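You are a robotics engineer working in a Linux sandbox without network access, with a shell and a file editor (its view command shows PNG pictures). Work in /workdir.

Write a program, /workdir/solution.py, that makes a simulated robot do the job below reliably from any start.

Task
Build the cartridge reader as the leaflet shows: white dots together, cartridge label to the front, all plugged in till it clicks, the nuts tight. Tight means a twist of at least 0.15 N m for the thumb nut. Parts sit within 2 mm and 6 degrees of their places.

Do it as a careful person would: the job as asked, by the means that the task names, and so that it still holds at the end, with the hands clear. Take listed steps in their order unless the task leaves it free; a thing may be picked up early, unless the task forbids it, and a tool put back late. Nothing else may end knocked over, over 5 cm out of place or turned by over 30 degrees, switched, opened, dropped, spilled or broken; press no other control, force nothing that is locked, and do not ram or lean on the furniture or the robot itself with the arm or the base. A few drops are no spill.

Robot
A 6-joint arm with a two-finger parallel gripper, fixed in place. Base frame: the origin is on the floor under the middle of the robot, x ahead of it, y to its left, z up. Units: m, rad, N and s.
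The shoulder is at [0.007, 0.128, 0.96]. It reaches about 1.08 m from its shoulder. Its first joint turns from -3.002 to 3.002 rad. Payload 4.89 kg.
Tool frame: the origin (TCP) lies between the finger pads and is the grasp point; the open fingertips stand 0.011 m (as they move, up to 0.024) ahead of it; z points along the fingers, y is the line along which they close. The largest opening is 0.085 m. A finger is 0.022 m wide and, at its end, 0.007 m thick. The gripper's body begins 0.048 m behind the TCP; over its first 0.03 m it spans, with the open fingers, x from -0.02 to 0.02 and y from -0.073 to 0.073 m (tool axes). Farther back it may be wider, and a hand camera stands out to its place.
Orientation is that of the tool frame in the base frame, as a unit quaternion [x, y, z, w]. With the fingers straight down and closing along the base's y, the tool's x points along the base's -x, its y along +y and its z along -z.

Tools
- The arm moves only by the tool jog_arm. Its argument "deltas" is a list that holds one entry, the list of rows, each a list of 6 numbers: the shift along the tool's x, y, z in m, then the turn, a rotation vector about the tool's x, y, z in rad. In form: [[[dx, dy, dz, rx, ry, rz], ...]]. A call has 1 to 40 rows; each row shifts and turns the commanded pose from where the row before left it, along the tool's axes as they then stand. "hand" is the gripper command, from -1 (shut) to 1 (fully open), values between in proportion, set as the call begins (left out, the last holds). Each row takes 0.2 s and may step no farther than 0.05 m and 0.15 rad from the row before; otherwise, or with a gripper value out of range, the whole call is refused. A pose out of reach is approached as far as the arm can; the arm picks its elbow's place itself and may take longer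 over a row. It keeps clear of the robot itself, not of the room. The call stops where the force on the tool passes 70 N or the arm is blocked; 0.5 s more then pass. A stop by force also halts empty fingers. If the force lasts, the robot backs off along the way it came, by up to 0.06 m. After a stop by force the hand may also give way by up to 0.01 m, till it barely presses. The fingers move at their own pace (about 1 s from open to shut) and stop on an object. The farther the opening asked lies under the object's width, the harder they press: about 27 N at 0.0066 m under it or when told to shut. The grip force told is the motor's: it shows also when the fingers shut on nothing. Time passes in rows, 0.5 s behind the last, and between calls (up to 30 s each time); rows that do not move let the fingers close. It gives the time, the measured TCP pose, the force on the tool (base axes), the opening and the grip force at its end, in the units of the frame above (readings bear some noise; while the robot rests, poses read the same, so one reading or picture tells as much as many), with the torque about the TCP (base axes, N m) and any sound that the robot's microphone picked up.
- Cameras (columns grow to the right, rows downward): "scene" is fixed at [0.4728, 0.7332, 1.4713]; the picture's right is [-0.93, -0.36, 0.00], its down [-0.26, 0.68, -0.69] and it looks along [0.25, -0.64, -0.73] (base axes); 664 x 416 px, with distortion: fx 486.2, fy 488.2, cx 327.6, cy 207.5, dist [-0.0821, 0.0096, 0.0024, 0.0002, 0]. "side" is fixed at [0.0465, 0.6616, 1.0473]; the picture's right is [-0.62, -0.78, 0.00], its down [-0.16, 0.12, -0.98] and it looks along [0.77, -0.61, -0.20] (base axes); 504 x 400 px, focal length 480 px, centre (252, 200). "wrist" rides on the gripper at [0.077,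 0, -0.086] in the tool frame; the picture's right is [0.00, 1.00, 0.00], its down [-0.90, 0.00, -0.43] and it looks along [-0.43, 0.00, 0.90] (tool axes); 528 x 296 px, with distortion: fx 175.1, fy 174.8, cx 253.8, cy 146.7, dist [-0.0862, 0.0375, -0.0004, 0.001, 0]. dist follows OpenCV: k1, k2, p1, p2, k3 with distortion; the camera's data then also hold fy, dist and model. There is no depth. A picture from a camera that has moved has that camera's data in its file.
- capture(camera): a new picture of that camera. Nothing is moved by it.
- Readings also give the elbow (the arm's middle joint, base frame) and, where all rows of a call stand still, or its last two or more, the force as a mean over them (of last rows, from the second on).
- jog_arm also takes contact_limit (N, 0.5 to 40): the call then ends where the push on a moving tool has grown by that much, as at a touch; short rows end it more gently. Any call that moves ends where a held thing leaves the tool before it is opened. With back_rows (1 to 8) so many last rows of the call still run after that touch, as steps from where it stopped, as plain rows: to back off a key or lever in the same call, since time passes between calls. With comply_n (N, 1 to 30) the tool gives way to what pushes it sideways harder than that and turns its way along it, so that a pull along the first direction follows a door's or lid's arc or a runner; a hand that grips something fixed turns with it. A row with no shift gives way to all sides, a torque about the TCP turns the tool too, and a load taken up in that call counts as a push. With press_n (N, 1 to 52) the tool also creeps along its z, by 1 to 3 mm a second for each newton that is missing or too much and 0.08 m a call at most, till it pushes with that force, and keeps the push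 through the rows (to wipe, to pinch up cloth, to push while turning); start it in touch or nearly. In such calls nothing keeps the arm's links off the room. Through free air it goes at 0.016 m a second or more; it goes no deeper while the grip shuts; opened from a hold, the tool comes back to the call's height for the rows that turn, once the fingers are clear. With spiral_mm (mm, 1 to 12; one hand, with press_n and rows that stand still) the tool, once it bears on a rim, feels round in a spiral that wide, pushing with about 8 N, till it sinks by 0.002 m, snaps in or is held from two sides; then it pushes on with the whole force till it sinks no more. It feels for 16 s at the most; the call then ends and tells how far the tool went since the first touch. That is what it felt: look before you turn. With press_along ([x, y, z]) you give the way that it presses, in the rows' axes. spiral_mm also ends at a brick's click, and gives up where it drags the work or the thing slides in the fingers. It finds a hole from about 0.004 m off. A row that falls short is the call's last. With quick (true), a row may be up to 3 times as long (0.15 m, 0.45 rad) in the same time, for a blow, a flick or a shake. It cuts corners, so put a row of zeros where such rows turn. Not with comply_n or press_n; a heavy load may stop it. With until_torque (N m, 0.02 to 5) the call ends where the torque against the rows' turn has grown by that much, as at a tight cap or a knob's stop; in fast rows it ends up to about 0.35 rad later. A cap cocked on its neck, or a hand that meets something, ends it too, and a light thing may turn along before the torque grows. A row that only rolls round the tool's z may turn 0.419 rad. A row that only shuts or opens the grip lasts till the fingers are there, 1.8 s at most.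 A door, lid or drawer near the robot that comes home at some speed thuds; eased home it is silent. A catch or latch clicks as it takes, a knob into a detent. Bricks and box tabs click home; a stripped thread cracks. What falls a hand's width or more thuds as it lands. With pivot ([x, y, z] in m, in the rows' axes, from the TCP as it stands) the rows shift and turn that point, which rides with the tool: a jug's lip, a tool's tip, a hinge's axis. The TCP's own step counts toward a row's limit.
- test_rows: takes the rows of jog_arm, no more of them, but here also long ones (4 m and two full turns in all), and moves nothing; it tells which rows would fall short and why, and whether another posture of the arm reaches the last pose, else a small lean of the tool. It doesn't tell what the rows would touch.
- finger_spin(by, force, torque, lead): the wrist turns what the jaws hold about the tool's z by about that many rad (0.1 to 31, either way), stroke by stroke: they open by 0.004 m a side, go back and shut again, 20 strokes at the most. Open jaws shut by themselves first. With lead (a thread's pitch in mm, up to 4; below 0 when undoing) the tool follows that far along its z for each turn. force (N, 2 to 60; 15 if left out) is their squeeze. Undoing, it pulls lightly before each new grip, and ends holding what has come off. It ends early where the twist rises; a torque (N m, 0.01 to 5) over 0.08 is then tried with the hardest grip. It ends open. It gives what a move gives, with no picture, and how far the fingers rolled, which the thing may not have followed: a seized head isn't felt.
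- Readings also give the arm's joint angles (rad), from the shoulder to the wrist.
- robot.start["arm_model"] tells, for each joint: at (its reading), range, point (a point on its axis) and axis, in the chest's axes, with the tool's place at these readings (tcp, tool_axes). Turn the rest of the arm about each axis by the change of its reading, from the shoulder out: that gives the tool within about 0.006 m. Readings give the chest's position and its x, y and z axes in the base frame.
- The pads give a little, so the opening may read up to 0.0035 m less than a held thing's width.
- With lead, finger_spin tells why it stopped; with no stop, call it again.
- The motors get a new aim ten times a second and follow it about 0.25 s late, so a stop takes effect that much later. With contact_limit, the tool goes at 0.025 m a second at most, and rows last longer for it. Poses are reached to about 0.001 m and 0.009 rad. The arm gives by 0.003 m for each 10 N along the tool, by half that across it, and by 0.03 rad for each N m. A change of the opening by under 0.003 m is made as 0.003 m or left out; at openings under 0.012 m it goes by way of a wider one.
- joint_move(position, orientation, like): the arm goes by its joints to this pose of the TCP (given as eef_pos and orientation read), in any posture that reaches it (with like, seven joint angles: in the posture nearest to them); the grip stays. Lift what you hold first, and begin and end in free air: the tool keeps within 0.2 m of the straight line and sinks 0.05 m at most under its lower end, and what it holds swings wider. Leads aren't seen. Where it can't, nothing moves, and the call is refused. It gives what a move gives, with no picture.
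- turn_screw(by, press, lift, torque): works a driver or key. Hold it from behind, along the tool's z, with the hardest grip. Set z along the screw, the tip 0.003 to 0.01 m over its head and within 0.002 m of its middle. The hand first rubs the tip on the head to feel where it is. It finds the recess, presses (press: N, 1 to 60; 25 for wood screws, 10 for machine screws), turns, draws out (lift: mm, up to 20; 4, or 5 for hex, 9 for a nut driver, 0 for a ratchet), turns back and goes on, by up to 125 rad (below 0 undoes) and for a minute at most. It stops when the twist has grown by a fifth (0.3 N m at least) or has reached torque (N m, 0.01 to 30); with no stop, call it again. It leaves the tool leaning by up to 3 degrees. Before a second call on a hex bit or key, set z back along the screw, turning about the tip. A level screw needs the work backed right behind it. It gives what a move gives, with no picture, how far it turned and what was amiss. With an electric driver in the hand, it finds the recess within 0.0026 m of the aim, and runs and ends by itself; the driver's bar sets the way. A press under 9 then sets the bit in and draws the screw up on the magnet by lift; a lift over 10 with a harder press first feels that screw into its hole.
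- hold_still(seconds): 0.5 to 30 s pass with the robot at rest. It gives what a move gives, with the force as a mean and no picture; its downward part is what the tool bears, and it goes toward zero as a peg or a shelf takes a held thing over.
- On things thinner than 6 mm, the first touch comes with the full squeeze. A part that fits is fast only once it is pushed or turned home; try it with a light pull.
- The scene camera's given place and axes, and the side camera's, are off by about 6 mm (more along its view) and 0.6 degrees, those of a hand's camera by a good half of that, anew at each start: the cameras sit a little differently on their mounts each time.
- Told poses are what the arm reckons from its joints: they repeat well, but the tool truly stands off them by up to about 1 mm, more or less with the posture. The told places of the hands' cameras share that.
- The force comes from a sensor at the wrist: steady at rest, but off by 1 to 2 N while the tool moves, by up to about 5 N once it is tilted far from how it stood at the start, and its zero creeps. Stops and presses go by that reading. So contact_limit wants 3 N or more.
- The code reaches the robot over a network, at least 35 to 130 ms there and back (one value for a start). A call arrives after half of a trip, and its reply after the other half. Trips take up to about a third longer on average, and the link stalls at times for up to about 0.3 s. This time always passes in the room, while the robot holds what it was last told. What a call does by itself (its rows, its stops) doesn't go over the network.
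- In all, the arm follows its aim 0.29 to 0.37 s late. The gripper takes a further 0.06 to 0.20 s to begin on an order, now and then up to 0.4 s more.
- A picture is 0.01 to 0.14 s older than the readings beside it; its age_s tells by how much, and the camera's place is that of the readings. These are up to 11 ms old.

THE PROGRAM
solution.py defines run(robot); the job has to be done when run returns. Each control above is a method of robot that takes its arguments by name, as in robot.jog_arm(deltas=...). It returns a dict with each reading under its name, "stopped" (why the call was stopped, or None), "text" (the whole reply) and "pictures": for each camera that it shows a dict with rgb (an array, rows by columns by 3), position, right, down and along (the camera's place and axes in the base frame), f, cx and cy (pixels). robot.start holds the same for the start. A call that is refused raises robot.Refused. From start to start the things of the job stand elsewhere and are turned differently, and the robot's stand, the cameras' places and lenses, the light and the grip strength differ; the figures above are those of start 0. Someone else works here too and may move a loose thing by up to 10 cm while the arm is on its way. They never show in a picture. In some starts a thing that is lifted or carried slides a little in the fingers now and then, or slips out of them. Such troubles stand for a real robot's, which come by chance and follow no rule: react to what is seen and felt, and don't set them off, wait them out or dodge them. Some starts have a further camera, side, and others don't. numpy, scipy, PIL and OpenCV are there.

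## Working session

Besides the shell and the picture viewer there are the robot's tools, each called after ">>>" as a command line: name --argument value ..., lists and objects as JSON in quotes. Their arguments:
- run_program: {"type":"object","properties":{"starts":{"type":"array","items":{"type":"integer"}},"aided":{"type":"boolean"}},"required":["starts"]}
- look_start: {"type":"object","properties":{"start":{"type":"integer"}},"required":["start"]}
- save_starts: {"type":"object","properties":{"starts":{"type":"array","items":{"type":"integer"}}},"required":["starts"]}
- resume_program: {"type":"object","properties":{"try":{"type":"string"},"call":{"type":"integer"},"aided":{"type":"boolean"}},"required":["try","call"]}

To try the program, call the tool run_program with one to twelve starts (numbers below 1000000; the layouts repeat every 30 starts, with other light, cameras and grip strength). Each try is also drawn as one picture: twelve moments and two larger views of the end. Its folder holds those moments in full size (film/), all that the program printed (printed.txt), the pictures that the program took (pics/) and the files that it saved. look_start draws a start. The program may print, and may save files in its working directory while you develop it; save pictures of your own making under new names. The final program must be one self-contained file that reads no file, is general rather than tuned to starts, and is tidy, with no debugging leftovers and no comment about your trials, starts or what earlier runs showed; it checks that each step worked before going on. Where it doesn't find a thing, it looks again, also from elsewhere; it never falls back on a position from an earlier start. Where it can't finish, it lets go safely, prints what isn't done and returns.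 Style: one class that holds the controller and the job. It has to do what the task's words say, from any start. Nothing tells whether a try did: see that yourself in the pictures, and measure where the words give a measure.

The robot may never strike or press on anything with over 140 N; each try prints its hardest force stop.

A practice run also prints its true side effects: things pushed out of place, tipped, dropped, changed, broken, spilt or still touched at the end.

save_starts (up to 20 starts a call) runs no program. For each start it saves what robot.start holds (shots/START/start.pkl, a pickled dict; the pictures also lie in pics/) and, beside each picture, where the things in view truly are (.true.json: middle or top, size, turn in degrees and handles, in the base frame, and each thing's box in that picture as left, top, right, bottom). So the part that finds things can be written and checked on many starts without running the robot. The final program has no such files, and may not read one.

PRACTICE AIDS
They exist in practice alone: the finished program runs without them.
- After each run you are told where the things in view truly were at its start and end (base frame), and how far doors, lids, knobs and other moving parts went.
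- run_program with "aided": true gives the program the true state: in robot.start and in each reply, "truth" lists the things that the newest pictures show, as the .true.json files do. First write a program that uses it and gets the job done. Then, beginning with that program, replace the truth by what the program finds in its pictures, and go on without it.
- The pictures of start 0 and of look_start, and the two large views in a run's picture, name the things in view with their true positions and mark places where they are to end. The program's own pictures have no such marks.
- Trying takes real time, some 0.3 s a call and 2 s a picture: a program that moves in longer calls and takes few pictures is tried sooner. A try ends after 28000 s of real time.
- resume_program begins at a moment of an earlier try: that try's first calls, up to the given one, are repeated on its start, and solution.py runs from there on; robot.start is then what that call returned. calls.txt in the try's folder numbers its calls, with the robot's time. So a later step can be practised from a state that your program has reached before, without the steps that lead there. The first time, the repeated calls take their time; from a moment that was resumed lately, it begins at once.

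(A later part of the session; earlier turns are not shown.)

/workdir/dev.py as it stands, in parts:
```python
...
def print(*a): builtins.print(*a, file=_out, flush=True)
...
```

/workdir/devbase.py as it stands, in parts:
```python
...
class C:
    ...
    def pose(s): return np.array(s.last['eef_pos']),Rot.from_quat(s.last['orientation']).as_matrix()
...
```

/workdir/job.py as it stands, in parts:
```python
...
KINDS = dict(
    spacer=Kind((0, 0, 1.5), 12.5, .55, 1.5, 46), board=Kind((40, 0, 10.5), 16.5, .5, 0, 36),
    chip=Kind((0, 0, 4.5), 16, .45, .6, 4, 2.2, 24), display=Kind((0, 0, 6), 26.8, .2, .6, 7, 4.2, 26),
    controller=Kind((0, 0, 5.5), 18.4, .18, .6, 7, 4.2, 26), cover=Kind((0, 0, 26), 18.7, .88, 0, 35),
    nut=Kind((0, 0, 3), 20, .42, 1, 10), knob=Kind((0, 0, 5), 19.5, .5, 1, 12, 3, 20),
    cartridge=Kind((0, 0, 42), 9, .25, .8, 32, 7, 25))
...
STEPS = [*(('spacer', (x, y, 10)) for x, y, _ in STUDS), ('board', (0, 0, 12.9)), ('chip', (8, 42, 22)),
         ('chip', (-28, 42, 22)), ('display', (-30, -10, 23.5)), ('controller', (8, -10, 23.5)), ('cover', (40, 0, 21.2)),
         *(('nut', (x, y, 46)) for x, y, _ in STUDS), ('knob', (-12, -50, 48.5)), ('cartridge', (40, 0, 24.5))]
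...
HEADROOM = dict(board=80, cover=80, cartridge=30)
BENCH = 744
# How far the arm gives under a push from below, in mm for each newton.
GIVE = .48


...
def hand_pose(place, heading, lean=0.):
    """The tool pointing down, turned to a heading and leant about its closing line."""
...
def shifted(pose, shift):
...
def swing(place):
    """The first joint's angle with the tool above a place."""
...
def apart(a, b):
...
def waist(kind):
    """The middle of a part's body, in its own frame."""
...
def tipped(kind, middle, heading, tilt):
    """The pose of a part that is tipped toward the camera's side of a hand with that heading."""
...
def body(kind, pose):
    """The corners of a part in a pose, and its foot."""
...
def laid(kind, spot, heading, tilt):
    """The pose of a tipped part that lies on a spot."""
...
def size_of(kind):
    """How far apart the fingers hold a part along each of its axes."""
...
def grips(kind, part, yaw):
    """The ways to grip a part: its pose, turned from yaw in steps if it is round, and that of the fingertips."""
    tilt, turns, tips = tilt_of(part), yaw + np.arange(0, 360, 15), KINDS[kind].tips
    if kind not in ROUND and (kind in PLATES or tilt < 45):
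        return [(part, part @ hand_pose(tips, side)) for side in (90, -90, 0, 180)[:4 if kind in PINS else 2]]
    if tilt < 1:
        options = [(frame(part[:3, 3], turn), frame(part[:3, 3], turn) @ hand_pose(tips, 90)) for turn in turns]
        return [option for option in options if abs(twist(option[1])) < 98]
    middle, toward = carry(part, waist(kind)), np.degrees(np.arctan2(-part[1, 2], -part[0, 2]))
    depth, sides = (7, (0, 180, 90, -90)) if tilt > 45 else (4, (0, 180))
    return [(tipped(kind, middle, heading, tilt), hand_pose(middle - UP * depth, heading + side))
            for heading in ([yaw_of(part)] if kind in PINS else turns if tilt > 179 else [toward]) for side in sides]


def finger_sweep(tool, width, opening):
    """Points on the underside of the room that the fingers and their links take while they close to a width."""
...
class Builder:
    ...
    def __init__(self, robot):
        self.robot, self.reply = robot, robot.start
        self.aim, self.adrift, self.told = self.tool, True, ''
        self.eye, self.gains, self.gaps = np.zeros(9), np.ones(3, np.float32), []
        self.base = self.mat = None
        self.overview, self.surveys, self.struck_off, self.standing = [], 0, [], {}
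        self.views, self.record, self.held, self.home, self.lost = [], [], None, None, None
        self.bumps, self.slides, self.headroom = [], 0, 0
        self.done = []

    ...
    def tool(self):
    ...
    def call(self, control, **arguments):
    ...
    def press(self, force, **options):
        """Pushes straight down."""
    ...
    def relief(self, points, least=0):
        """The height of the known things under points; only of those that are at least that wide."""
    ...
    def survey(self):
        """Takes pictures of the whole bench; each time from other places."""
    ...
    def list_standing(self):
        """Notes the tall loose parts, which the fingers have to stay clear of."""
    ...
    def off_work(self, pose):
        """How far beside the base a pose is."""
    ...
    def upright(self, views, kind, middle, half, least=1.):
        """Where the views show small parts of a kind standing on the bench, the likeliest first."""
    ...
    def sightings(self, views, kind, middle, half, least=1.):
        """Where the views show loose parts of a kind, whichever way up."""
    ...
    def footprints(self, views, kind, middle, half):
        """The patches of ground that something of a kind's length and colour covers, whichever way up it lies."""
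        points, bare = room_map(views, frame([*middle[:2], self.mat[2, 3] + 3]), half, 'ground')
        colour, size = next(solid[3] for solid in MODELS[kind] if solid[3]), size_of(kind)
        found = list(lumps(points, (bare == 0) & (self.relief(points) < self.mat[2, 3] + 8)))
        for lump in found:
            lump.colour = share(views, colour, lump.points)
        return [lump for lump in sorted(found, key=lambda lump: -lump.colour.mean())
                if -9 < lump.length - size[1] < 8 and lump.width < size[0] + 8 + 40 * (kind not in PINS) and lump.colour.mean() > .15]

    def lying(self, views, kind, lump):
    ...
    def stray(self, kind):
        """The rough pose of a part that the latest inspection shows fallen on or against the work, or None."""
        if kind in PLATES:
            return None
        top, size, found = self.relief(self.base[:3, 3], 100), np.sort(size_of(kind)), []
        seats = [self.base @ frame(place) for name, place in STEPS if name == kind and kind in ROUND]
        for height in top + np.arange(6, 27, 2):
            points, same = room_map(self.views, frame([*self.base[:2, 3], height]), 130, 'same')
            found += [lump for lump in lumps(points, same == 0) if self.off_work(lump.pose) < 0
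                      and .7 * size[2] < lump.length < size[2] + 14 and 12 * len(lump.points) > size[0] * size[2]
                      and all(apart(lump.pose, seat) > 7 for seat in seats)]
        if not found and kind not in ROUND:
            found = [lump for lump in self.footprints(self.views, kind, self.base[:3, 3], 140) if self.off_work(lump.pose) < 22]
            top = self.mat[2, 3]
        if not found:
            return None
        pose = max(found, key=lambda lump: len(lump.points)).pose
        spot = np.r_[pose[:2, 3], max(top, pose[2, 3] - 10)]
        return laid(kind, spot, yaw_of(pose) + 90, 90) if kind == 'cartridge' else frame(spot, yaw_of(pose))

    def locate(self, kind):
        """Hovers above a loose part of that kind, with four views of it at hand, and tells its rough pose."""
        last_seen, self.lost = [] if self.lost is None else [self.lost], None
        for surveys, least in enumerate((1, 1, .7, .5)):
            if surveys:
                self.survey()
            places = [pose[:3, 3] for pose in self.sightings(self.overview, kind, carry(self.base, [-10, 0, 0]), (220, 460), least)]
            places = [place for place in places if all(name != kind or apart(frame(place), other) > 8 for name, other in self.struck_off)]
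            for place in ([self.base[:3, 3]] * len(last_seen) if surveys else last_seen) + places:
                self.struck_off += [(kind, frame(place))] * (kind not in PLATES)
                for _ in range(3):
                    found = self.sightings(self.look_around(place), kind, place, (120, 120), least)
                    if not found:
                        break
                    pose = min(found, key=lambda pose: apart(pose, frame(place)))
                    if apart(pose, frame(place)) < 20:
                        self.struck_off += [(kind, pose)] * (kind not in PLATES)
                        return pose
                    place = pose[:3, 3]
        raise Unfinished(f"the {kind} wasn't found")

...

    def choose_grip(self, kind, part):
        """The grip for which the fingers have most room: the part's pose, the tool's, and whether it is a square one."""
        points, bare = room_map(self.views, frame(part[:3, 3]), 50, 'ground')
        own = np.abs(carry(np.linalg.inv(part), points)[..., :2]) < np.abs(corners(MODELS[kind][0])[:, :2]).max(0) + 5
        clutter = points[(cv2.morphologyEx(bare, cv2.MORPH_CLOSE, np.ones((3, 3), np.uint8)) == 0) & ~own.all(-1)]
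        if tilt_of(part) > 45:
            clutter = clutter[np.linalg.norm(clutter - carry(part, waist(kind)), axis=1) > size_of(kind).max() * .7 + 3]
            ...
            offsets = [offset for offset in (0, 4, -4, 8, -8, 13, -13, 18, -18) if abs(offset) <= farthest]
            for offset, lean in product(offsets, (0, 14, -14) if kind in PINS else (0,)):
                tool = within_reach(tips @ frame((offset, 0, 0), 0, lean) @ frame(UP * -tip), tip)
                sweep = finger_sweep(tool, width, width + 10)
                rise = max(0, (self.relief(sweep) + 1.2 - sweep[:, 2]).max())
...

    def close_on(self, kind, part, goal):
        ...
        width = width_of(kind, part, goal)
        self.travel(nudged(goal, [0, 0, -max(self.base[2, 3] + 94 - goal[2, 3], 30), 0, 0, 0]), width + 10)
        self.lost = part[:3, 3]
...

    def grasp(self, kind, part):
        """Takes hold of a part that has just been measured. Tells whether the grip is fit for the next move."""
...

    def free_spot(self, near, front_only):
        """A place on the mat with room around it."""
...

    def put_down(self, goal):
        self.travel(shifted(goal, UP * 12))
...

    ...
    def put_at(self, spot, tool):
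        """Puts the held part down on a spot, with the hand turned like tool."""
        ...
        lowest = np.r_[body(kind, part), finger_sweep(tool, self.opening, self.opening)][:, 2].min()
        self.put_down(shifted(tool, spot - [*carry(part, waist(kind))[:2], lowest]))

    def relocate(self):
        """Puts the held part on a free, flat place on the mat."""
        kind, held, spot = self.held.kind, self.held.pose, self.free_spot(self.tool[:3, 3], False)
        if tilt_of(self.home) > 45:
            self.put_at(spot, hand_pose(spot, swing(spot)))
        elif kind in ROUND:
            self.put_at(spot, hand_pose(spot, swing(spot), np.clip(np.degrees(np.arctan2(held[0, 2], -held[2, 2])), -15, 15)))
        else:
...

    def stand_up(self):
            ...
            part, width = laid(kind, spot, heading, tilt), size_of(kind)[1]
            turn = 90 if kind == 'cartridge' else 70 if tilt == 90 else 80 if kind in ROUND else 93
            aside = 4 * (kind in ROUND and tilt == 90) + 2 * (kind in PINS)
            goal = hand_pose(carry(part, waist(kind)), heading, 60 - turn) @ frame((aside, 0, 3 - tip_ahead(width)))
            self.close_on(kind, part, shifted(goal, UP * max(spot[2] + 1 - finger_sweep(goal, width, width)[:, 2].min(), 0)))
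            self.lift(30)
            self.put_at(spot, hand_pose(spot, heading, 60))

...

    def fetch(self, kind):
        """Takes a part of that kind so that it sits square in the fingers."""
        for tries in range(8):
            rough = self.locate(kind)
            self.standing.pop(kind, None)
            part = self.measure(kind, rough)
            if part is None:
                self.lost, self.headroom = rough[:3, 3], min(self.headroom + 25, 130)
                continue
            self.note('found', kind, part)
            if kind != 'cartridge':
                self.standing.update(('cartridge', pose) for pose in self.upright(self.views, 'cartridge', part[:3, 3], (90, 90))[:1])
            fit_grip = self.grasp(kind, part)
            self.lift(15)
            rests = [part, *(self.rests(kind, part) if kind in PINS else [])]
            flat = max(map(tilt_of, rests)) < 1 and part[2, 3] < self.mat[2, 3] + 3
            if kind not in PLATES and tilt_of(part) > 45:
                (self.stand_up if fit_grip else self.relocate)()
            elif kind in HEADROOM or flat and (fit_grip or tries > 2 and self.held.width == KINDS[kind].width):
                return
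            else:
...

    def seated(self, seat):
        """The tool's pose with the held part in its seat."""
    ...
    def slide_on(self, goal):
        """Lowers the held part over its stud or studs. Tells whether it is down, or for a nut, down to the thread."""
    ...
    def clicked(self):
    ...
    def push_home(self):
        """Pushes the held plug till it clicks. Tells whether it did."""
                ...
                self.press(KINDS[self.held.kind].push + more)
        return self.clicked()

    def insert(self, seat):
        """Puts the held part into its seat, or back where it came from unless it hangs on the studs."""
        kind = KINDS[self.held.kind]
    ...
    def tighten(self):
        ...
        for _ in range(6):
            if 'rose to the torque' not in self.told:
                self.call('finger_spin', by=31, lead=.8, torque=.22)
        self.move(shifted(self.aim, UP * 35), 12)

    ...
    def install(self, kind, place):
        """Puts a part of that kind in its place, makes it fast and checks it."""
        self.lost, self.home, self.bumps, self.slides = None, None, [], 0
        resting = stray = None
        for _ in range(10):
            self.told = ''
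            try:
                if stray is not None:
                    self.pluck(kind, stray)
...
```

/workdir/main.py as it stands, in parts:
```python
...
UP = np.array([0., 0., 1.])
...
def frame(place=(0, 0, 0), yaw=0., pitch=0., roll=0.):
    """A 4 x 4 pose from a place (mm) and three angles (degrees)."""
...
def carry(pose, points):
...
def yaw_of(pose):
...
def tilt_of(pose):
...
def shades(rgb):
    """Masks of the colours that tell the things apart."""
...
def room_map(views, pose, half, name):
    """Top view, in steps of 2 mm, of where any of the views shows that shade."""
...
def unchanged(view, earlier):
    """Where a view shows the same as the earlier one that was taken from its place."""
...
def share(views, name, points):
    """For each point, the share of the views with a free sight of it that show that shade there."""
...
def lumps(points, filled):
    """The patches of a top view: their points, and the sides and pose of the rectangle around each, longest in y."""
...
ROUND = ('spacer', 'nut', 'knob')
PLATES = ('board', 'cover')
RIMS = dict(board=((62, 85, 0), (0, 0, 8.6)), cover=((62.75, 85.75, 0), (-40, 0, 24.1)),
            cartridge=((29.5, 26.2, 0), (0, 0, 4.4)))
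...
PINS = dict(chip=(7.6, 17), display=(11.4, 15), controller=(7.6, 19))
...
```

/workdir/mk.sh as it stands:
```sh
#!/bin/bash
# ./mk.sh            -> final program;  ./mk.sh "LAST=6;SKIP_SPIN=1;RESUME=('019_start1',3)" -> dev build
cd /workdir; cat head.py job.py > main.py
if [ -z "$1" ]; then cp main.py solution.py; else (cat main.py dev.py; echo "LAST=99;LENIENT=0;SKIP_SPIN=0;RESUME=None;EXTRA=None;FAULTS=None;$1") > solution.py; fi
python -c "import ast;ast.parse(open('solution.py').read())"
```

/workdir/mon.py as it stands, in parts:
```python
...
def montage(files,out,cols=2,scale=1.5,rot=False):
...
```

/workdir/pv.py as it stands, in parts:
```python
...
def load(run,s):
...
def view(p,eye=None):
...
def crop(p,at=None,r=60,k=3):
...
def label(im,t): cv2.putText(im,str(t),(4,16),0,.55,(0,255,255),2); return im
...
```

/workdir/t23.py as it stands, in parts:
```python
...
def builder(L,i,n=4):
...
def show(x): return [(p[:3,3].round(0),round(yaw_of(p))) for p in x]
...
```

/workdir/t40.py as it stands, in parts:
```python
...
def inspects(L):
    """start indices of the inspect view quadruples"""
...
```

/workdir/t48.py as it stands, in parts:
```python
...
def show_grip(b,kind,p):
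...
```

```bash
cd /workdir; cp head.py head_v6.py; cp job.py job_v6.py; cat t48.py t23.py t40.py
```

```text
from t40 import *
Builder.note=lambda self,*a: print('     note',[x.round(1) if hasattr(x,'round') and np.size(x)==1 else x for x in a if np.size(x)==1])
def err(kind,pose,L,idx):
    m=carry(pose,UP*size_of(kind)[2]/2)
    T=[t for i in idx for t in L[i]['truth'] if kind in t['name'] and 'reader' not in t['name']]
    t=min(T,key=lambda t:np.linalg.norm(np.array(t['centre'])*1000-m))
    return (m-np.array(t['centre'])*1000).round(1), round(wrap(2*(yaw_of(pose)-t['yaw']-90))/2), round(tilt_of(pose)), t['tilt']
def show_grip(b,kind,p):
    pose,tool,plain=b.choose_grip(kind,p); w=width_of(kind,pose,tool)
    print('      grip w',round(w,1),'tips rel',(carry(tool,UP*tip_ahead(w))-carry(pose,waist(kind))).round(1),'lean',round(180-tilt_of(tool)),plain)
if __name__=='__main__':
  for s,i0,kind in CASES+[(45,107,'display'),(47,99,'chip'),(42,54,'spacer'),(46,26,'spacer')]:
    L=load('033',s)[:i0+30]; I=inspects(L); i=[k for k in I if k>=i0-1][0]; j=[k for k in I if k<i][-1]
    b=builder(L,i+3); olds=[view(p) for p in L[j:j+4]]
    for v in b.views: v.shades['same']=unchanged(v,olds)
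    p=b.stray(kind); print(s,kind,'stray',None if p is None else err(kind,p,L,range(i,i+4)))
    if p is not None: show_grip(b,kind,p)
    b=builder(L,i+7)
    for p in b.sightings(b.views,kind,L[i+7]['tool'][:3,3],(120,120))[:2]:
        print('   sight',err(kind,p,L,range(i+4,i+8))); show_grip(b,kind,b.measure(kind,p))
  for s,i in ((38,332),(42,336)):
    L=load('033',s); b=builder(L,i)
    for v in b.views: v.shades['same']=1-cv2.morphologyEx(np.uint8(v.shades['orange']),cv2.MORPH_CLOSE,np.ones((31,31),np.uint8))
    p=b.stray('cartridge'); print(s,'stray',None if p is None else err('cartridge',p,L,range(i-3,i+1)))
    if p is not None: show_grip(b,'cartridge',p)
from pv import *
import sys
np.set_printoptions(suppress=True,precision=1,linewidth=200)
def builder(L,i,n=4):
    b=Builder.__new__(Builder); b.base=L[i]['base']; b.mat=L[i]['mat']; b.done=L[i]['done']; b.standing={}; b.eye=L[i]['eye'].copy(); b.headroom=0; b.bumps=[]
    b.views=[view(p) for p in L[i-n+1:i+1]]; return b
def show(x): return [(p[:3,3].round(0),round(yaw_of(p))) for p in x]
if __name__=='__main__':
  for s,idx in ((3,(100,104,108)),(8,(83,87,91))):
    L=load('023',s)
    for i in idx:
        b=builder(L,i); at=L[i]['tool'][:3,3]
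        print(s,i,at,'strays',show(b.strays('chip')),'sight',show(b.sightings(b.views,'chip',at,(120,120))),[round(sc,2) for sc,p in search(b.views,'chip',np.r_[b.base[:2,3],b.base[2,3]+21.5],(75,95),False)])
  L=load('023',7); b=builder(L,30); ov=[view(p,L[30]['eye']) for p in L[2:8]]
  print([(round(sc,2),p[:3,3].round(),yaw_of(p),[round(tube_contrast(ov,p@frame(yaw=t))) for t in(0,180)]) for sc,p in search(ov,'cover',b.base[:3,3],(220,460))])
  L=load('023',6)
  for i0 in (2,166,172,189):
    b=builder(L,170); ov=[view(p,L[30]['eye']) for p in L[i0:i0+6]]
    print([(round(sc,2),p[:2,3].round()) for sc,p in search(ov,'nut',b.base[:3,3],(220,460))])
  print([(t['centre']) for t in L[177]['truth']+L[176]['truth']+L[174]['truth'] if 'nut' in t['name']])
from t23 import *
import re
def inspects(L):
    """start indices of the inspect view quadruples"""
    out=[];i=0
    ok=lambda p: p['base'] is not None and apart(p['tool'],p['base'])<3 and abs(p['tool'][2,3]-p['base'][2,3]-112)<2
    while i<len(L)-3:
        if all(ok(p) for p in L[i:i+4]): out.append(i); i+=4
        else: i+=1
    return out
def change(view, olds):
    old=min(olds,key=lambda o:np.abs(o.told-view.told).sum())
    a,b=(cv2.GaussianBlur(v.rgb,(0,0),.7) for v in (view,old))
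    k=np.ones((3,3),np.uint8)
    d=np.maximum(a-cv2.dilate(b,k),cv2.erode(b,k)-a).max(2)
    return d,np.abs(a-b).max(2),old
CASES=[(57,88,'chip'),(58,114,'controller'),(55,132,'display'),(59,75,'chip'),(56,141,'controller')]
if __name__=='__main__':
  ims=[]
  for s,i0,name in CASES[:4]:
    L=load('033',s)[:i0+12]; I=inspects(L); i=[k for k in I if k>=i0-1][0]; j=[k for k in I if k<i][-1]
    olds=[view(p) for p in L[j:j+4]]
    print(s,i,j)
    for p in L[i:i+2]:
        v=view(p); d,e,old=change(v,olds); c=project(v,p['base'][:3,3]+UP*20)
        print(np.abs(step_between(v.told,old.told)).max().round(2), np.median(v.rgb)/np.median(old.rgb))
        cut=lambda im: cv2.resize(cv2.getRectSubPix(im,(240,200),tuple(map(float,c))),None,fx=1.6,fy=1.6)[::-1,::-1].copy()
        ims+=[cut(bgr(v.rgb)),cut(np.uint8(np.clip(np.dstack([d,d,e])*5,0,255)))]
  montage(ims,'v/a.png',4,1)
```

```bash
cd /workdir; export OPENBLAS_NUM_THREADS=1; cat > t49.py <<'E'
from t48 import *
def loadn(run,s,n):
    L=[]
    with open(f'runs/{run}_start{s}/log.pkl','rb') as f:
        while len(L)<n:
            try: L.append(pickle.load(f))
            except EOFError: break
    return L
def setup(run,s,i0,n=12):
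    L=loadn(run,s,i0+n); I=inspects(L); i=[k for k in I if k>=i0-1][0]; j=[k for k in I if k<i][-1]
    b=builder(L,i+3); olds=[view(p) for p in L[j:j+4]]
    for v in b.views: v.shades['same']=unchanged(v,olds)
    return L,b,i
C35=[(60,78,'chip'),(62,83,'chip'),(64,83,'chip'),(65,88,'chip'),(66,189,'controller'),(71,88,'chip')]
if __name__=='__main__':
  ims=[]
  for s,i0,kind in C35:
    L,b,i=setup('035',s,i0)
    T=[t for p in L[i:i+4] for t in p['truth'] if kind in t['name']]
    t=min(T,key=lambda t:np.linalg.norm(np.array(t['centre'])*1000-b.base[:3,3])); c=np.array(t['centre'])*1000
    print(s,kind,c-b.base[:3,3],t['yaw'],t['tilt'])
    top=b.relief(b.base[:3,3],100)
    for h in top+np.arange(-10,27,4):
        points,same=room_map(b.views,frame([*b.base[:2,3],h]),130,'same')
        print('   ',round(h-top),[((l.pose[:2,3]-c[:2]).round().tolist(),round(l.width),round(l.length),round(yaw_of(l.pose)),round(b.off_work(l.pose))) for l in lumps(points,same==0) if b.off_work(l.pose)<30])
    ims+=[label(crop(p,c,40,4),s) for p in L[i:i+4]]
  montage(ims,'v/a.png',8,.62)
E
python t49.py
```

```text
60 chip [-62.8 126.5   9.5] 144.0 91
    -10 []
    -6 []
    -2 []
    2 [([18.0, -11.0], 27, 41, 102, 29)]
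    6 [([9.0, -17.0], 15, 22, 72, 23)]
    10 [([14.0, -21.0], 8, 10, 180, 20)]
    14 []
    18 []
    22 []
    26 []
62 chip [-12.  107.3  18.4] -6.0 90
    -10 [([-0.0, -1.0], 19, 29, 18, 21)]
    -6 [([0.0, -2.0], 18, 28, 180, 19)]
    -2 [([0.0, -3.0], 17, 31, 16, 18)]
    2 [([0.0, -4.0], 17, 33, 18, 17)]
    6 [([-0.0, -4.0], 15, 30, 18, 18)]
    10 [([0.0, -4.0], 13, 29, 11, 17)]
    14 [([0.0, -5.0], 11, 29, 13, 17)]
    18 [([-2.0, 1.0], 6, 6, 90, 22), ([2.0, -11.0], 6, 10, 180, 10)]
    22 []
    26 []
64 chip [-13.4  91.1  17.5] -88.0 68
    -10 [([-7.0, 17.0], 22, 51, 18, 23)]
    -6 [([-1.0, -0.0], 20, 20, 117, 5)]
    -2 [([-1.0, -2.0], 20, 22, 90, 3)]
    2 [([-8.0, 25.0], 13, 27, 11, 30), ([-0.0, -4.0], 19, 21, 27, 1)]
    6 [([-2.0, -5.0], 18, 20, 90, 0), ([-7.0, 21.0], 10, 18, 180, 26)]
    10 [([-1.0, -7.0], 18, 18, 90, -2), ([-7.0, 18.0], 6, 12, 180, 23)]
    14 [([0.0, -7.0], 14, 16, 90, -2)]
    18 [([0.0, -9.0], 12, 14, 180, -4)]
    22 [([0.0, -9.0], 8, 10, 180, -4)]
    26 [([1.0, -7.0], 6, 6, 90, -2)]
65 chip [-72.   49.2   9.1] -112.0 91
    -10 [([-3.0, -5.0], 16, 30, 180, 12)]
    -6 [([-1.0, -5.0], 16, 30, 180, 10)]
    -2 [([0.0, -4.0], 18, 28, 180, 9)]
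    2 [([5.0, -6.0], 14, 26, 153, 4)]
    6 [([6.0, -7.0], 10, 20, 162, 3)]
    10 [([8.0, -7.0], 6, 6, 90, 1)]
    14 []
    18 []
    22 []
    26 []
66 controller [-43.9  94.2  17.8] -77.0 139
    -10 [([2.0, -1.0], 22, 36, 180, 7)]
    -6 [([2.0, -3.0], 22, 36, 180, 5)]
    -2 [([2.0, -8.0], 22, 34, 180, 0)]
    2 [([2.0, -10.0], 22, 30, 180, -2)]
    6 [([3.0, -12.0], 20, 26, 180, -4)]
    10 [([4.0, -14.0], 18, 22, 180, -6)]
    14 [([4.0, -15.0], 14, 20, 180, -7)]
    18 [([5.0, -15.0], 12, 16, 180, -7)]
    22 [([7.0, -18.0], 8, 10, 180, -10)]
    26 []
71 chip [-4.8 48.1 30. ] -35.0 0
    -10 [([-7.0, 4.0], 10, 22, 180, -34), ([13.0, -9.0], 6, 8, 180, -47)]
    -6 [([-6.0, 2.0], 16, 26, 180, -36), ([14.0, -11.0], 8, 12, 180, -49)]
    -2 [([-7.0, 2.0], 14, 26, 180, -36), ([12.0, -11.0], 8, 16, 180, -49)]
    2 [([-6.0, 1.0], 15, 30, 9, -37), ([11.0, -17.0], 6, 8, 180, -55), ([11.0, -7.0], 6, 8, 180, -45)]
    6 [([-6.0, 2.0], 15, 32, 23, -35)]
    10 [([-5.0, 1.0], 17, 35, 41, -37)]
    14 [([-8.0, 9.0], 8, 8, 90, -29), ([-4.0, -1.0], 8, 8, 90, -39)]
    18 []
    22 [([3.0, -8.0], 6, 6, 90, -46)]
    26 []
```

View /workdir/v/a.png

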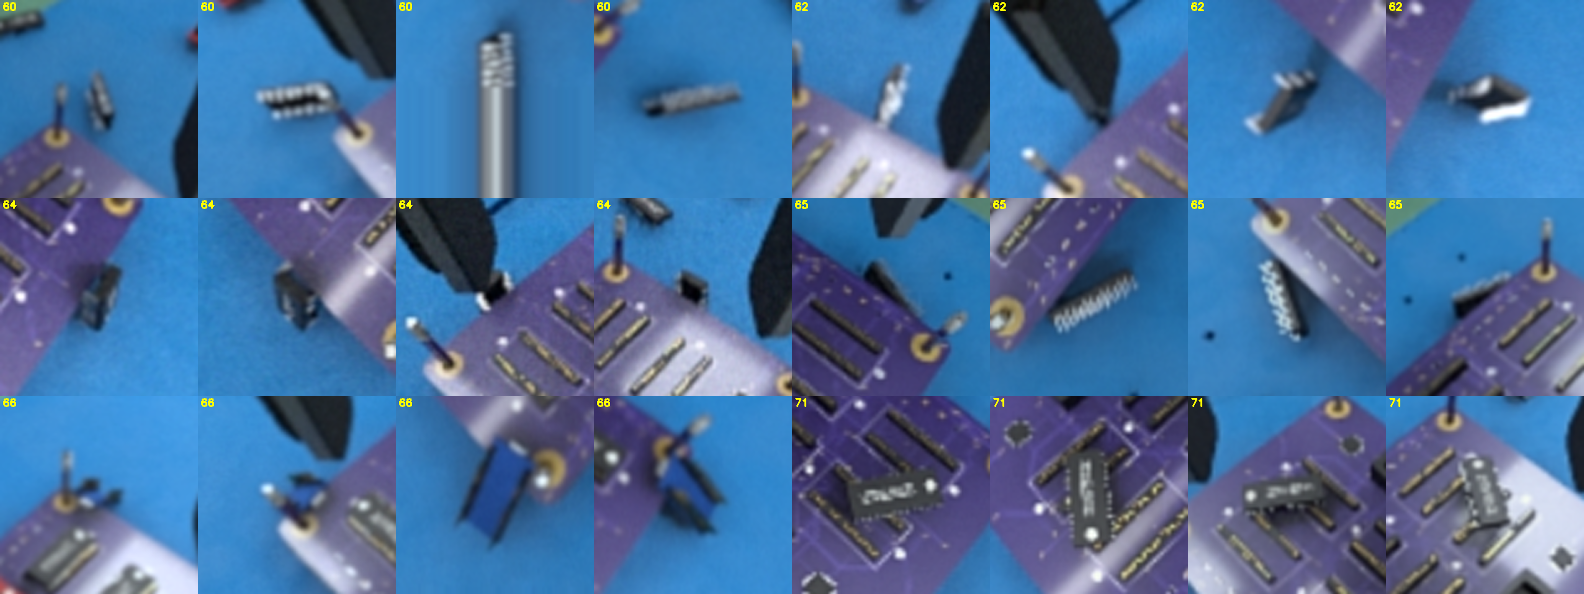

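```bash
cd /workdir; python - <<'E'
s=open('job.py').read()
def rep(a,b):
    global s
    assert s.count(a)==1,(s.count(a),a)
    s=s.replace(a,b)
rep('''    return [(tipped(kind, middle, heading, tilt), hand_pose(middle - UP * depth, heading + side))
''','''    return [(part if kind in PINS else tipped(kind, middle, heading, tilt), hand_pose(middle - UP * depth, heading + side))
''')
rep('''        self.bumps, self.slides, self.headroom = [], 0, 0
''','''        self.bumps, self.slides, self.regrips, self.headroom, self.tight = [], 0, 0, 0, False
''')
rep('''        found = list(lumps(points, (bare == 0) & (self.relief(points) < self.mat[2, 3] + 8)))
        for lump in found:
            lump.colour = share(views, colour, lump.points)
        return [lump for lump in sorted(found, key=lambda lump: -lump.colour.mean())
                if -9 < lump.length - size[1] < 8 and lump.width < size[0] + 8 + 40 * (kind not in PINS) and lump.colour.mean() > .15]
''','''        found = [lump for lump in lumps(points, (bare == 0) & (self.relief(points) < self.mat[2, 3] + 8))
                 if -9 < lump.length - size[1] < 8 and lump.width < size[0] + 8 + 40 * (kind not in PINS)]
        for lump in found:
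            lump.colour = share(views, colour, lump.points)
        return [lump for lump in sorted(found, key=lambda lump: -lump.colour.mean()) if lump.colour.mean() > .15]
''')
a=s.index("        top, size, found = self.relief(self.base[:3, 3], 100)"); b=s.index("    def locate(")
s=s[:a]+'''        top, size = self.relief(self.base[:3, 3], 100), np.sort(size_of(kind))
        seats = [self.base @ frame(place) for name, place in STEPS if name == kind and kind in ROUND]
        maps = [room_map(self.views, frame([*self.base[:2, 3], top + rise]), 130, 'same') for rise in range(6, 27, 2)]
        layers = [list(lumps(points, same == 0)) for points, same in maps]
        found = [lump for layer in layers for lump in layer if self.off_work(lump.pose) < 0
                 and .7 * size[2] < lump.length < size[2] + 14 and 12 * len(lump.points) > size[0] * size[2]
                 and all(apart(lump.pose, seat) > 7 for seat in seats)]
        if not found and kind not in ROUND:
            for lump in layers[3]:
                if kind in PINS and -10 < self.off_work(lump.pose) < 25 and len(lump.points) > 35:
                    return frame([*lump.pose[:2, 3], self.mat[2, 3] + size[2] / 2], yaw_of(self.base), 0, 80) @ frame(-waist(kind))
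            found = [lump for lump in self.footprints(self.views, kind, self.base[:3, 3], 140)
                     if self.off_work(lump.pose) < 22 and not self.upright(self.views, kind, lump.pose[:3, 3], (10, 10))]
            top = self.mat[2, 3]
        if not found:
            return None
        pose = max(found, key=lambda lump: len(lump.points)).pose
        spot = np.r_[pose[:2, 3], max(top, pose[2, 3] - 10)]
        return laid(kind, spot, yaw_of(pose) + 90, 90) if kind == 'cartridge' else frame(spot, yaw_of(pose))

'''+s[b:]
rep('''    def choose_grip(self, kind, part):
''','''    def failures_at(self, part):
        return sum(apart(bump, part) < 30 for bump in self.bumps)

    def spare(self, part):
        """How much wider than a part the fingers open; more where grips have failed."""
        return (10, 30, 20)[self.failures_at(part) % 3]

    def choose_grip(self, kind, part):
''')
rep('''product(offsets, (0, 14, -14) if kind in PINS else (0,))''','''product(offsets, (0, 14, -14, 28, -28) if kind in PINS else (0,))''')
rep('''sweep = finger_sweep(tool, width, width + 10)''','''sweep = finger_sweep(tool, width, min(width + self.spare(part), 85))''')
rep('''0, 0, 0]), width + 10)''','''0, 0, 0]), min(width + self.spare(part), 85))''')
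a=s.index("    def free_spot("); b=s.index("    def put_down(")
s=s[:a]+'''    def free_spot(self, near, front_only=False):
        """A place with room around it for the held part: on the mat, or for a plate, on the table too."""
        half, shade, step = (240, 'ground', 4.5) if self.held.kind in PLATES else (180, 'mat', 1)
        points, bare = room_map(self.views, frame([*near[:2], self.mat[2, 3]]), half, shade)
        points[..., 2] = self.relief(points)
        bare[np.abs(points[..., 2] - self.mat[2, 3]) > step] = 0
        room = cv2.distanceTransform(np.pad(bare, 1), cv2.DIST_L2, 5)[1:-1, 1:-1] * 2
        worth = np.minimum(room, 36 + HEADROOM.get(self.held.kind, 0)) - np.linalg.norm(points - near, axis=-1) / 25
        worth -= np.maximum(np.hypot(points[..., 0] - 60, points[..., 1]) - 860, 0) / 2
        if front_only:
            worth -= np.maximum(carry(np.linalg.inv(self.mat), points)[..., 0] + 125, 0) / 2
        return points[np.unravel_index(worth.argmax(), worth.shape)]

'''+s[b:]
rep('''        self.put_down(shifted(tool, spot - [*carry(part, waist(kind))[:2], lowest]))
''','''        self.put_down(shifted(tool, spot - [*carry(part, RIMS[kind][1] if kind in PLATES else waist(kind))[:2], lowest]))
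''')
rep('''        kind, held, spot = self.held.kind, self.held.pose, self.free_spot(self.tool[:3, 3], False)
        if tilt_of(self.home) > 45:
            self.put_at(spot, hand_pose(spot, swing(spot)))
''','''        kind, held, spot = self.held.kind, self.held.pose, self.free_spot(self.tool[:3, 3])
        if tilt_of(self.home) > 45:
            on_end = kind in PINS and self.home[2, 1] > .7
            self.put_at(spot, hand_pose(spot, swing(spot) + 150 * on_end, 45 * on_end))
''')
rep('''            turn = 90 if kind == 'cartridge' else 70 if tilt == 90 else 80 if kind in ROUND else 93
''','''            turn = 90 if kind == 'cartridge' else 70 if tilt == 90 else 80 if kind in ROUND else 93
            beyond = 5 * (kind == 'display' and tilt > 90)
''')
rep('''heading, 60 - turn) @''','''heading, 60 - turn - beyond) @''')
rep('''hand_pose(spot, heading, 60))''','''hand_pose(spot, heading, 60 + beyond))''')
rep('''    def fetch(self, kind):
''','''    def covered(self, kind, part):
        """Whether the loose cover stands over a part, or so near that grips fail."""
        if kind in PLATES or 'cover' not in self.standing:
            return False
        half, middle = RIMS['cover']
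        outside = np.abs(carry(np.linalg.inv(self.standing['cover']), body(kind, part)) - middle) - half
        return outside[:, :2].max(1).min() < 10 * self.failures_at(part)

    def fetch(self, kind):
''')
rep('''            rough = self.locate(kind)
            self.standing.pop(kind, None)
''','''            rough = self.locate(kind)
            if self.covered(kind, rough):
                self.home = None
                self.fetch('cover')
                self.relocate()
                self.survey()
                self.lost = rough[:3, 3]
                continue
            self.standing.pop(kind, None)
''')
rep('''        self.grasp(kind, part)
        if not KINDS[kind].push:
            self.slide_on(self.seated(seat))
        elif not self.push_home():
''','''        self.grasp(kind, part)
        self.regrips += 1
        if not KINDS[kind].push:
            self.slide_on(self.seated(seat))
        elif self.clicked():
            self.press(KINDS[kind].push + 6)
        elif not self.push_home():
''')
rep('''            if 'rose to the torque' not in self.told:
                self.call('finger_spin', by=31, lead=.8, torque=.22)
''','''            if not self.tight:
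                self.call('finger_spin', by=31, lead=.8, torque=.22)
                self.tight = 'rose to the torque' in self.reply['text']
''')
rep('''        self.lost, self.home, self.bumps, self.slides = None, None, [], 0
        resting = stray = None
        for _ in range(10):
            self.told = ''
            try:
''','''        self.lost, self.home, self.bumps, self.slides, self.regrips, self.told = None, None, [], 0, 0, ''
        resting, stray, deadline = None, None, self.reply['time'] + PATIENCE
        while self.reply['time'] < deadline:
            self.tight = False
            try:
''')
rep('''            return self.clicked()
        if kind == 'nut':
            return 'rose to the torque' in self.told and height < 2.5
''','''            return self.clicked() and (self.regrips > 0 or not 1.6 < height < np.inf)
        if kind == 'nut':
            return self.tight and height < 2.5
''')
rep('''BENCH = 744
''','''BENCH = 744
# How many seconds one part may take before the job is given up.
PATIENCE = 800
''')
open('job.py','w').write(s)
E
./mk.sh "SKIP_SPIN=1"; export OPENBLAS_NUM_THREADS=1; cat > t50.py <<'E'
from t49 import *
for s,i0,kind in C35+[(69,96,'chip'),(69,145,'display'),(69,183,'controller'),(61,93,'chip'),(63,88,'chip')]:
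    L,b,i=setup('035',s,i0)
    p=b.stray(kind); print(s,kind,'stray',None if p is None else err(kind,p,L,range(i,i+4)))
    if p is not None:
        show_grip(b,kind,p); pose,tool,_=b.choose_grip(kind,p); print('        tips z',round(carry(tool,UP*24)[2]-b.base[2,3],1),'heading',round(yaw_of(tool)))
L=loadn('035',67,60); b=builder(L,49); b.overview=[view(p,L[49]['eye']) for p in L[2:8]]; b.list_standing(); print(show(b.standing.values()))
p=b.sightings(b.views,'spacer',L[49]['tool'][:3,3],(120,120))[0]; print(p[:3,3],b.covered('spacer',p))
cover=b.standing.pop('cover'); b.held=SimpleNamespace(kind='cover'); spot=b.free_spot(cover[:3,3]); print('spot',spot,spot-b.base[:3,3])
points,bare=room_map(b.views,frame([*cover[:2,3],b.mat[2,3]]),240,'ground'); im=np.dstack([bare*255]*3).astype(np.uint8)
c=(spot[:2]-cover[:2,3])/2+120; cv2.rectangle(im,(int(c[1]-43),int(c[0]-32)),(int(c[1]+43),int(c[0]+32)),(0,0,255)); cv2.imwrite('v/a.png',cv2.resize(im[::-1,::-1],None,fx=2,fy=2))
E
python t50.py
```

```text
60 chip stray None
62 chip stray (array([-0.6, -5.9, -0.1]), -84, 80, 90)
      grip w 8.2 tips rel [ 0.   0.  -6.9] lean 0 False
        tips z 11.2 heading 0
64 chip stray (array([ 0.4, -7.5,  0.8]), -2, 80, 68)
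      grip w 8.2 tips rel [0.  0.  4.6] lean 0 False
        tips z 22.7 heading 0
65 chip stray (array([-1.6, -0. , -5. ]), 2, 0, 91)
      grip w 36.2 tips rel [-7.5  2.7 14.9] lean 28 False
        tips z 16.3 heading -20
66 controller stray (array([  3.9, -16.8,   5. ]), -13, 80, 139)
      grip w 12.4 tips rel [4.  0.  8.9] lean 0 False
        tips z 31.4 heading 0
71 chip stray (array([-5.9,  2.5, -4.4]), -32, 0, 0)
      grip w 16.0 tips rel [0.  0.  2.6] lean 0 True
        tips z 26.7 heading -67
69 chip stray (array([ 0.2, -2. , -1.8]), -4, 0, 0)
      grip w 36.2 tips rel [0.  8.  1.9] lean 0 False
        tips z 3.0 heading 90
69 display stray (array([ 12.1, -11. ,  13.1]), 24, 80, 0)
      grip w 12.3 tips rel [-13.   0.  -7.] lean 0 False
        tips z 14.0 heading 0
69 controller stray (array([ 74.5, -15.3,  18.8]), 2, 0, 0)
      grip w 18.4 tips rel [0.  0.  5.3] lean 0 False
        tips z 31.2 heading -90
61 chip stray (array([ 0.6,  2.3, -0.8]), 1, 0, 3)
      grip w 16.0 tips rel [0.  0.  2.6] lean 0 True
        tips z 26.7 heading -90
63 chip stray (array([ 0.6, -1.1, -1.1]), -2, 0, 180)
      grip w 16.0 tips rel [-18.    0.    1.9] lean 0 False
        tips z 26.0 heading 0
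[(array([790., -79., 743.]), 0), (array([ 635., -126.,  743.]), 0)]
[ 710.9 -104.8  743.4] True
spot [ 753.9 -235.   739.4] [  69.3 -371.1   -4. ]
```

View /workdir/v/a.png

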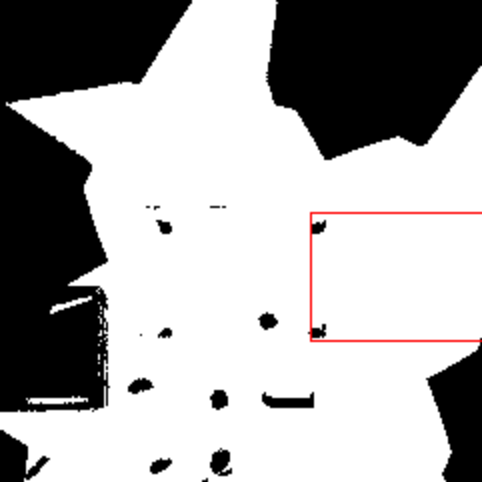

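```bash
cd /workdir; python - <<'E'
s=open('job.py').read()
a=s.index("            for lump in layers[3]:"); b=s.index("        if not found:\n            return None\n        pose = max(found")
s=s[:a]+'''            found = [lump for lump in self.footprints(self.views, kind, self.base[:3, 3], 140) if self.off_work(lump.pose) < 22]
            ends = [lump for lump in layers[3] if -10 < self.off_work(lump.pose) < 25 and len(lump.points) > 35]
            if kind in PINS and ends and not found:
                middle = [*ends[0].pose[:2, 3], self.mat[2, 3] + size[2] / 2]
                return frame(middle, yaw_of(self.base), 0, 80) @ frame(-waist(kind))
            found = [lump for lump in found if not self.upright(self.views, kind, lump.pose[:3, 3], (10, 10))]
            top = self.mat[2, 3]
'''+s[b:]
open('job.py','w').write(s)
E
./mk.sh "SKIP_SPIN=1;FAULTS=lambda r:[['display','cover'],['display','cartridge'],['spacer','cartridge'],['cover','knob'],['nut','board'],['nut','cartridge']][r.integers(6)]"; export OPENBLAS_NUM_THREADS=1; python t50.py | grep stray
```

```text
60 chip stray None
62 chip stray (array([-0.6, -5.9, -0.1]), -84, 80, 90)
64 chip stray (array([ 0.4, -7.5,  0.8]), -2, 80, 68)
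65 chip stray (array([-1.6, -0. , -5. ]), 2, 0, 91)
66 controller stray (array([  3.9, -16.8,   5. ]), -13, 80, 139)
71 chip stray (array([-5.9,  2.5, -4.4]), -32, 0, 0)
69 chip stray (array([ 0.2, -2. , -1.8]), -4, 0, 0)
69 display stray None
69 controller stray (array([ 74.5, -15.3,  18.8]), 2, 0, 0)
61 chip stray (array([ 0.6,  2.3, -0.8]), 1, 0, 3)
63 chip stray (array([ 0.6, -1.1, -1.1]), -2, 0, 180)
```

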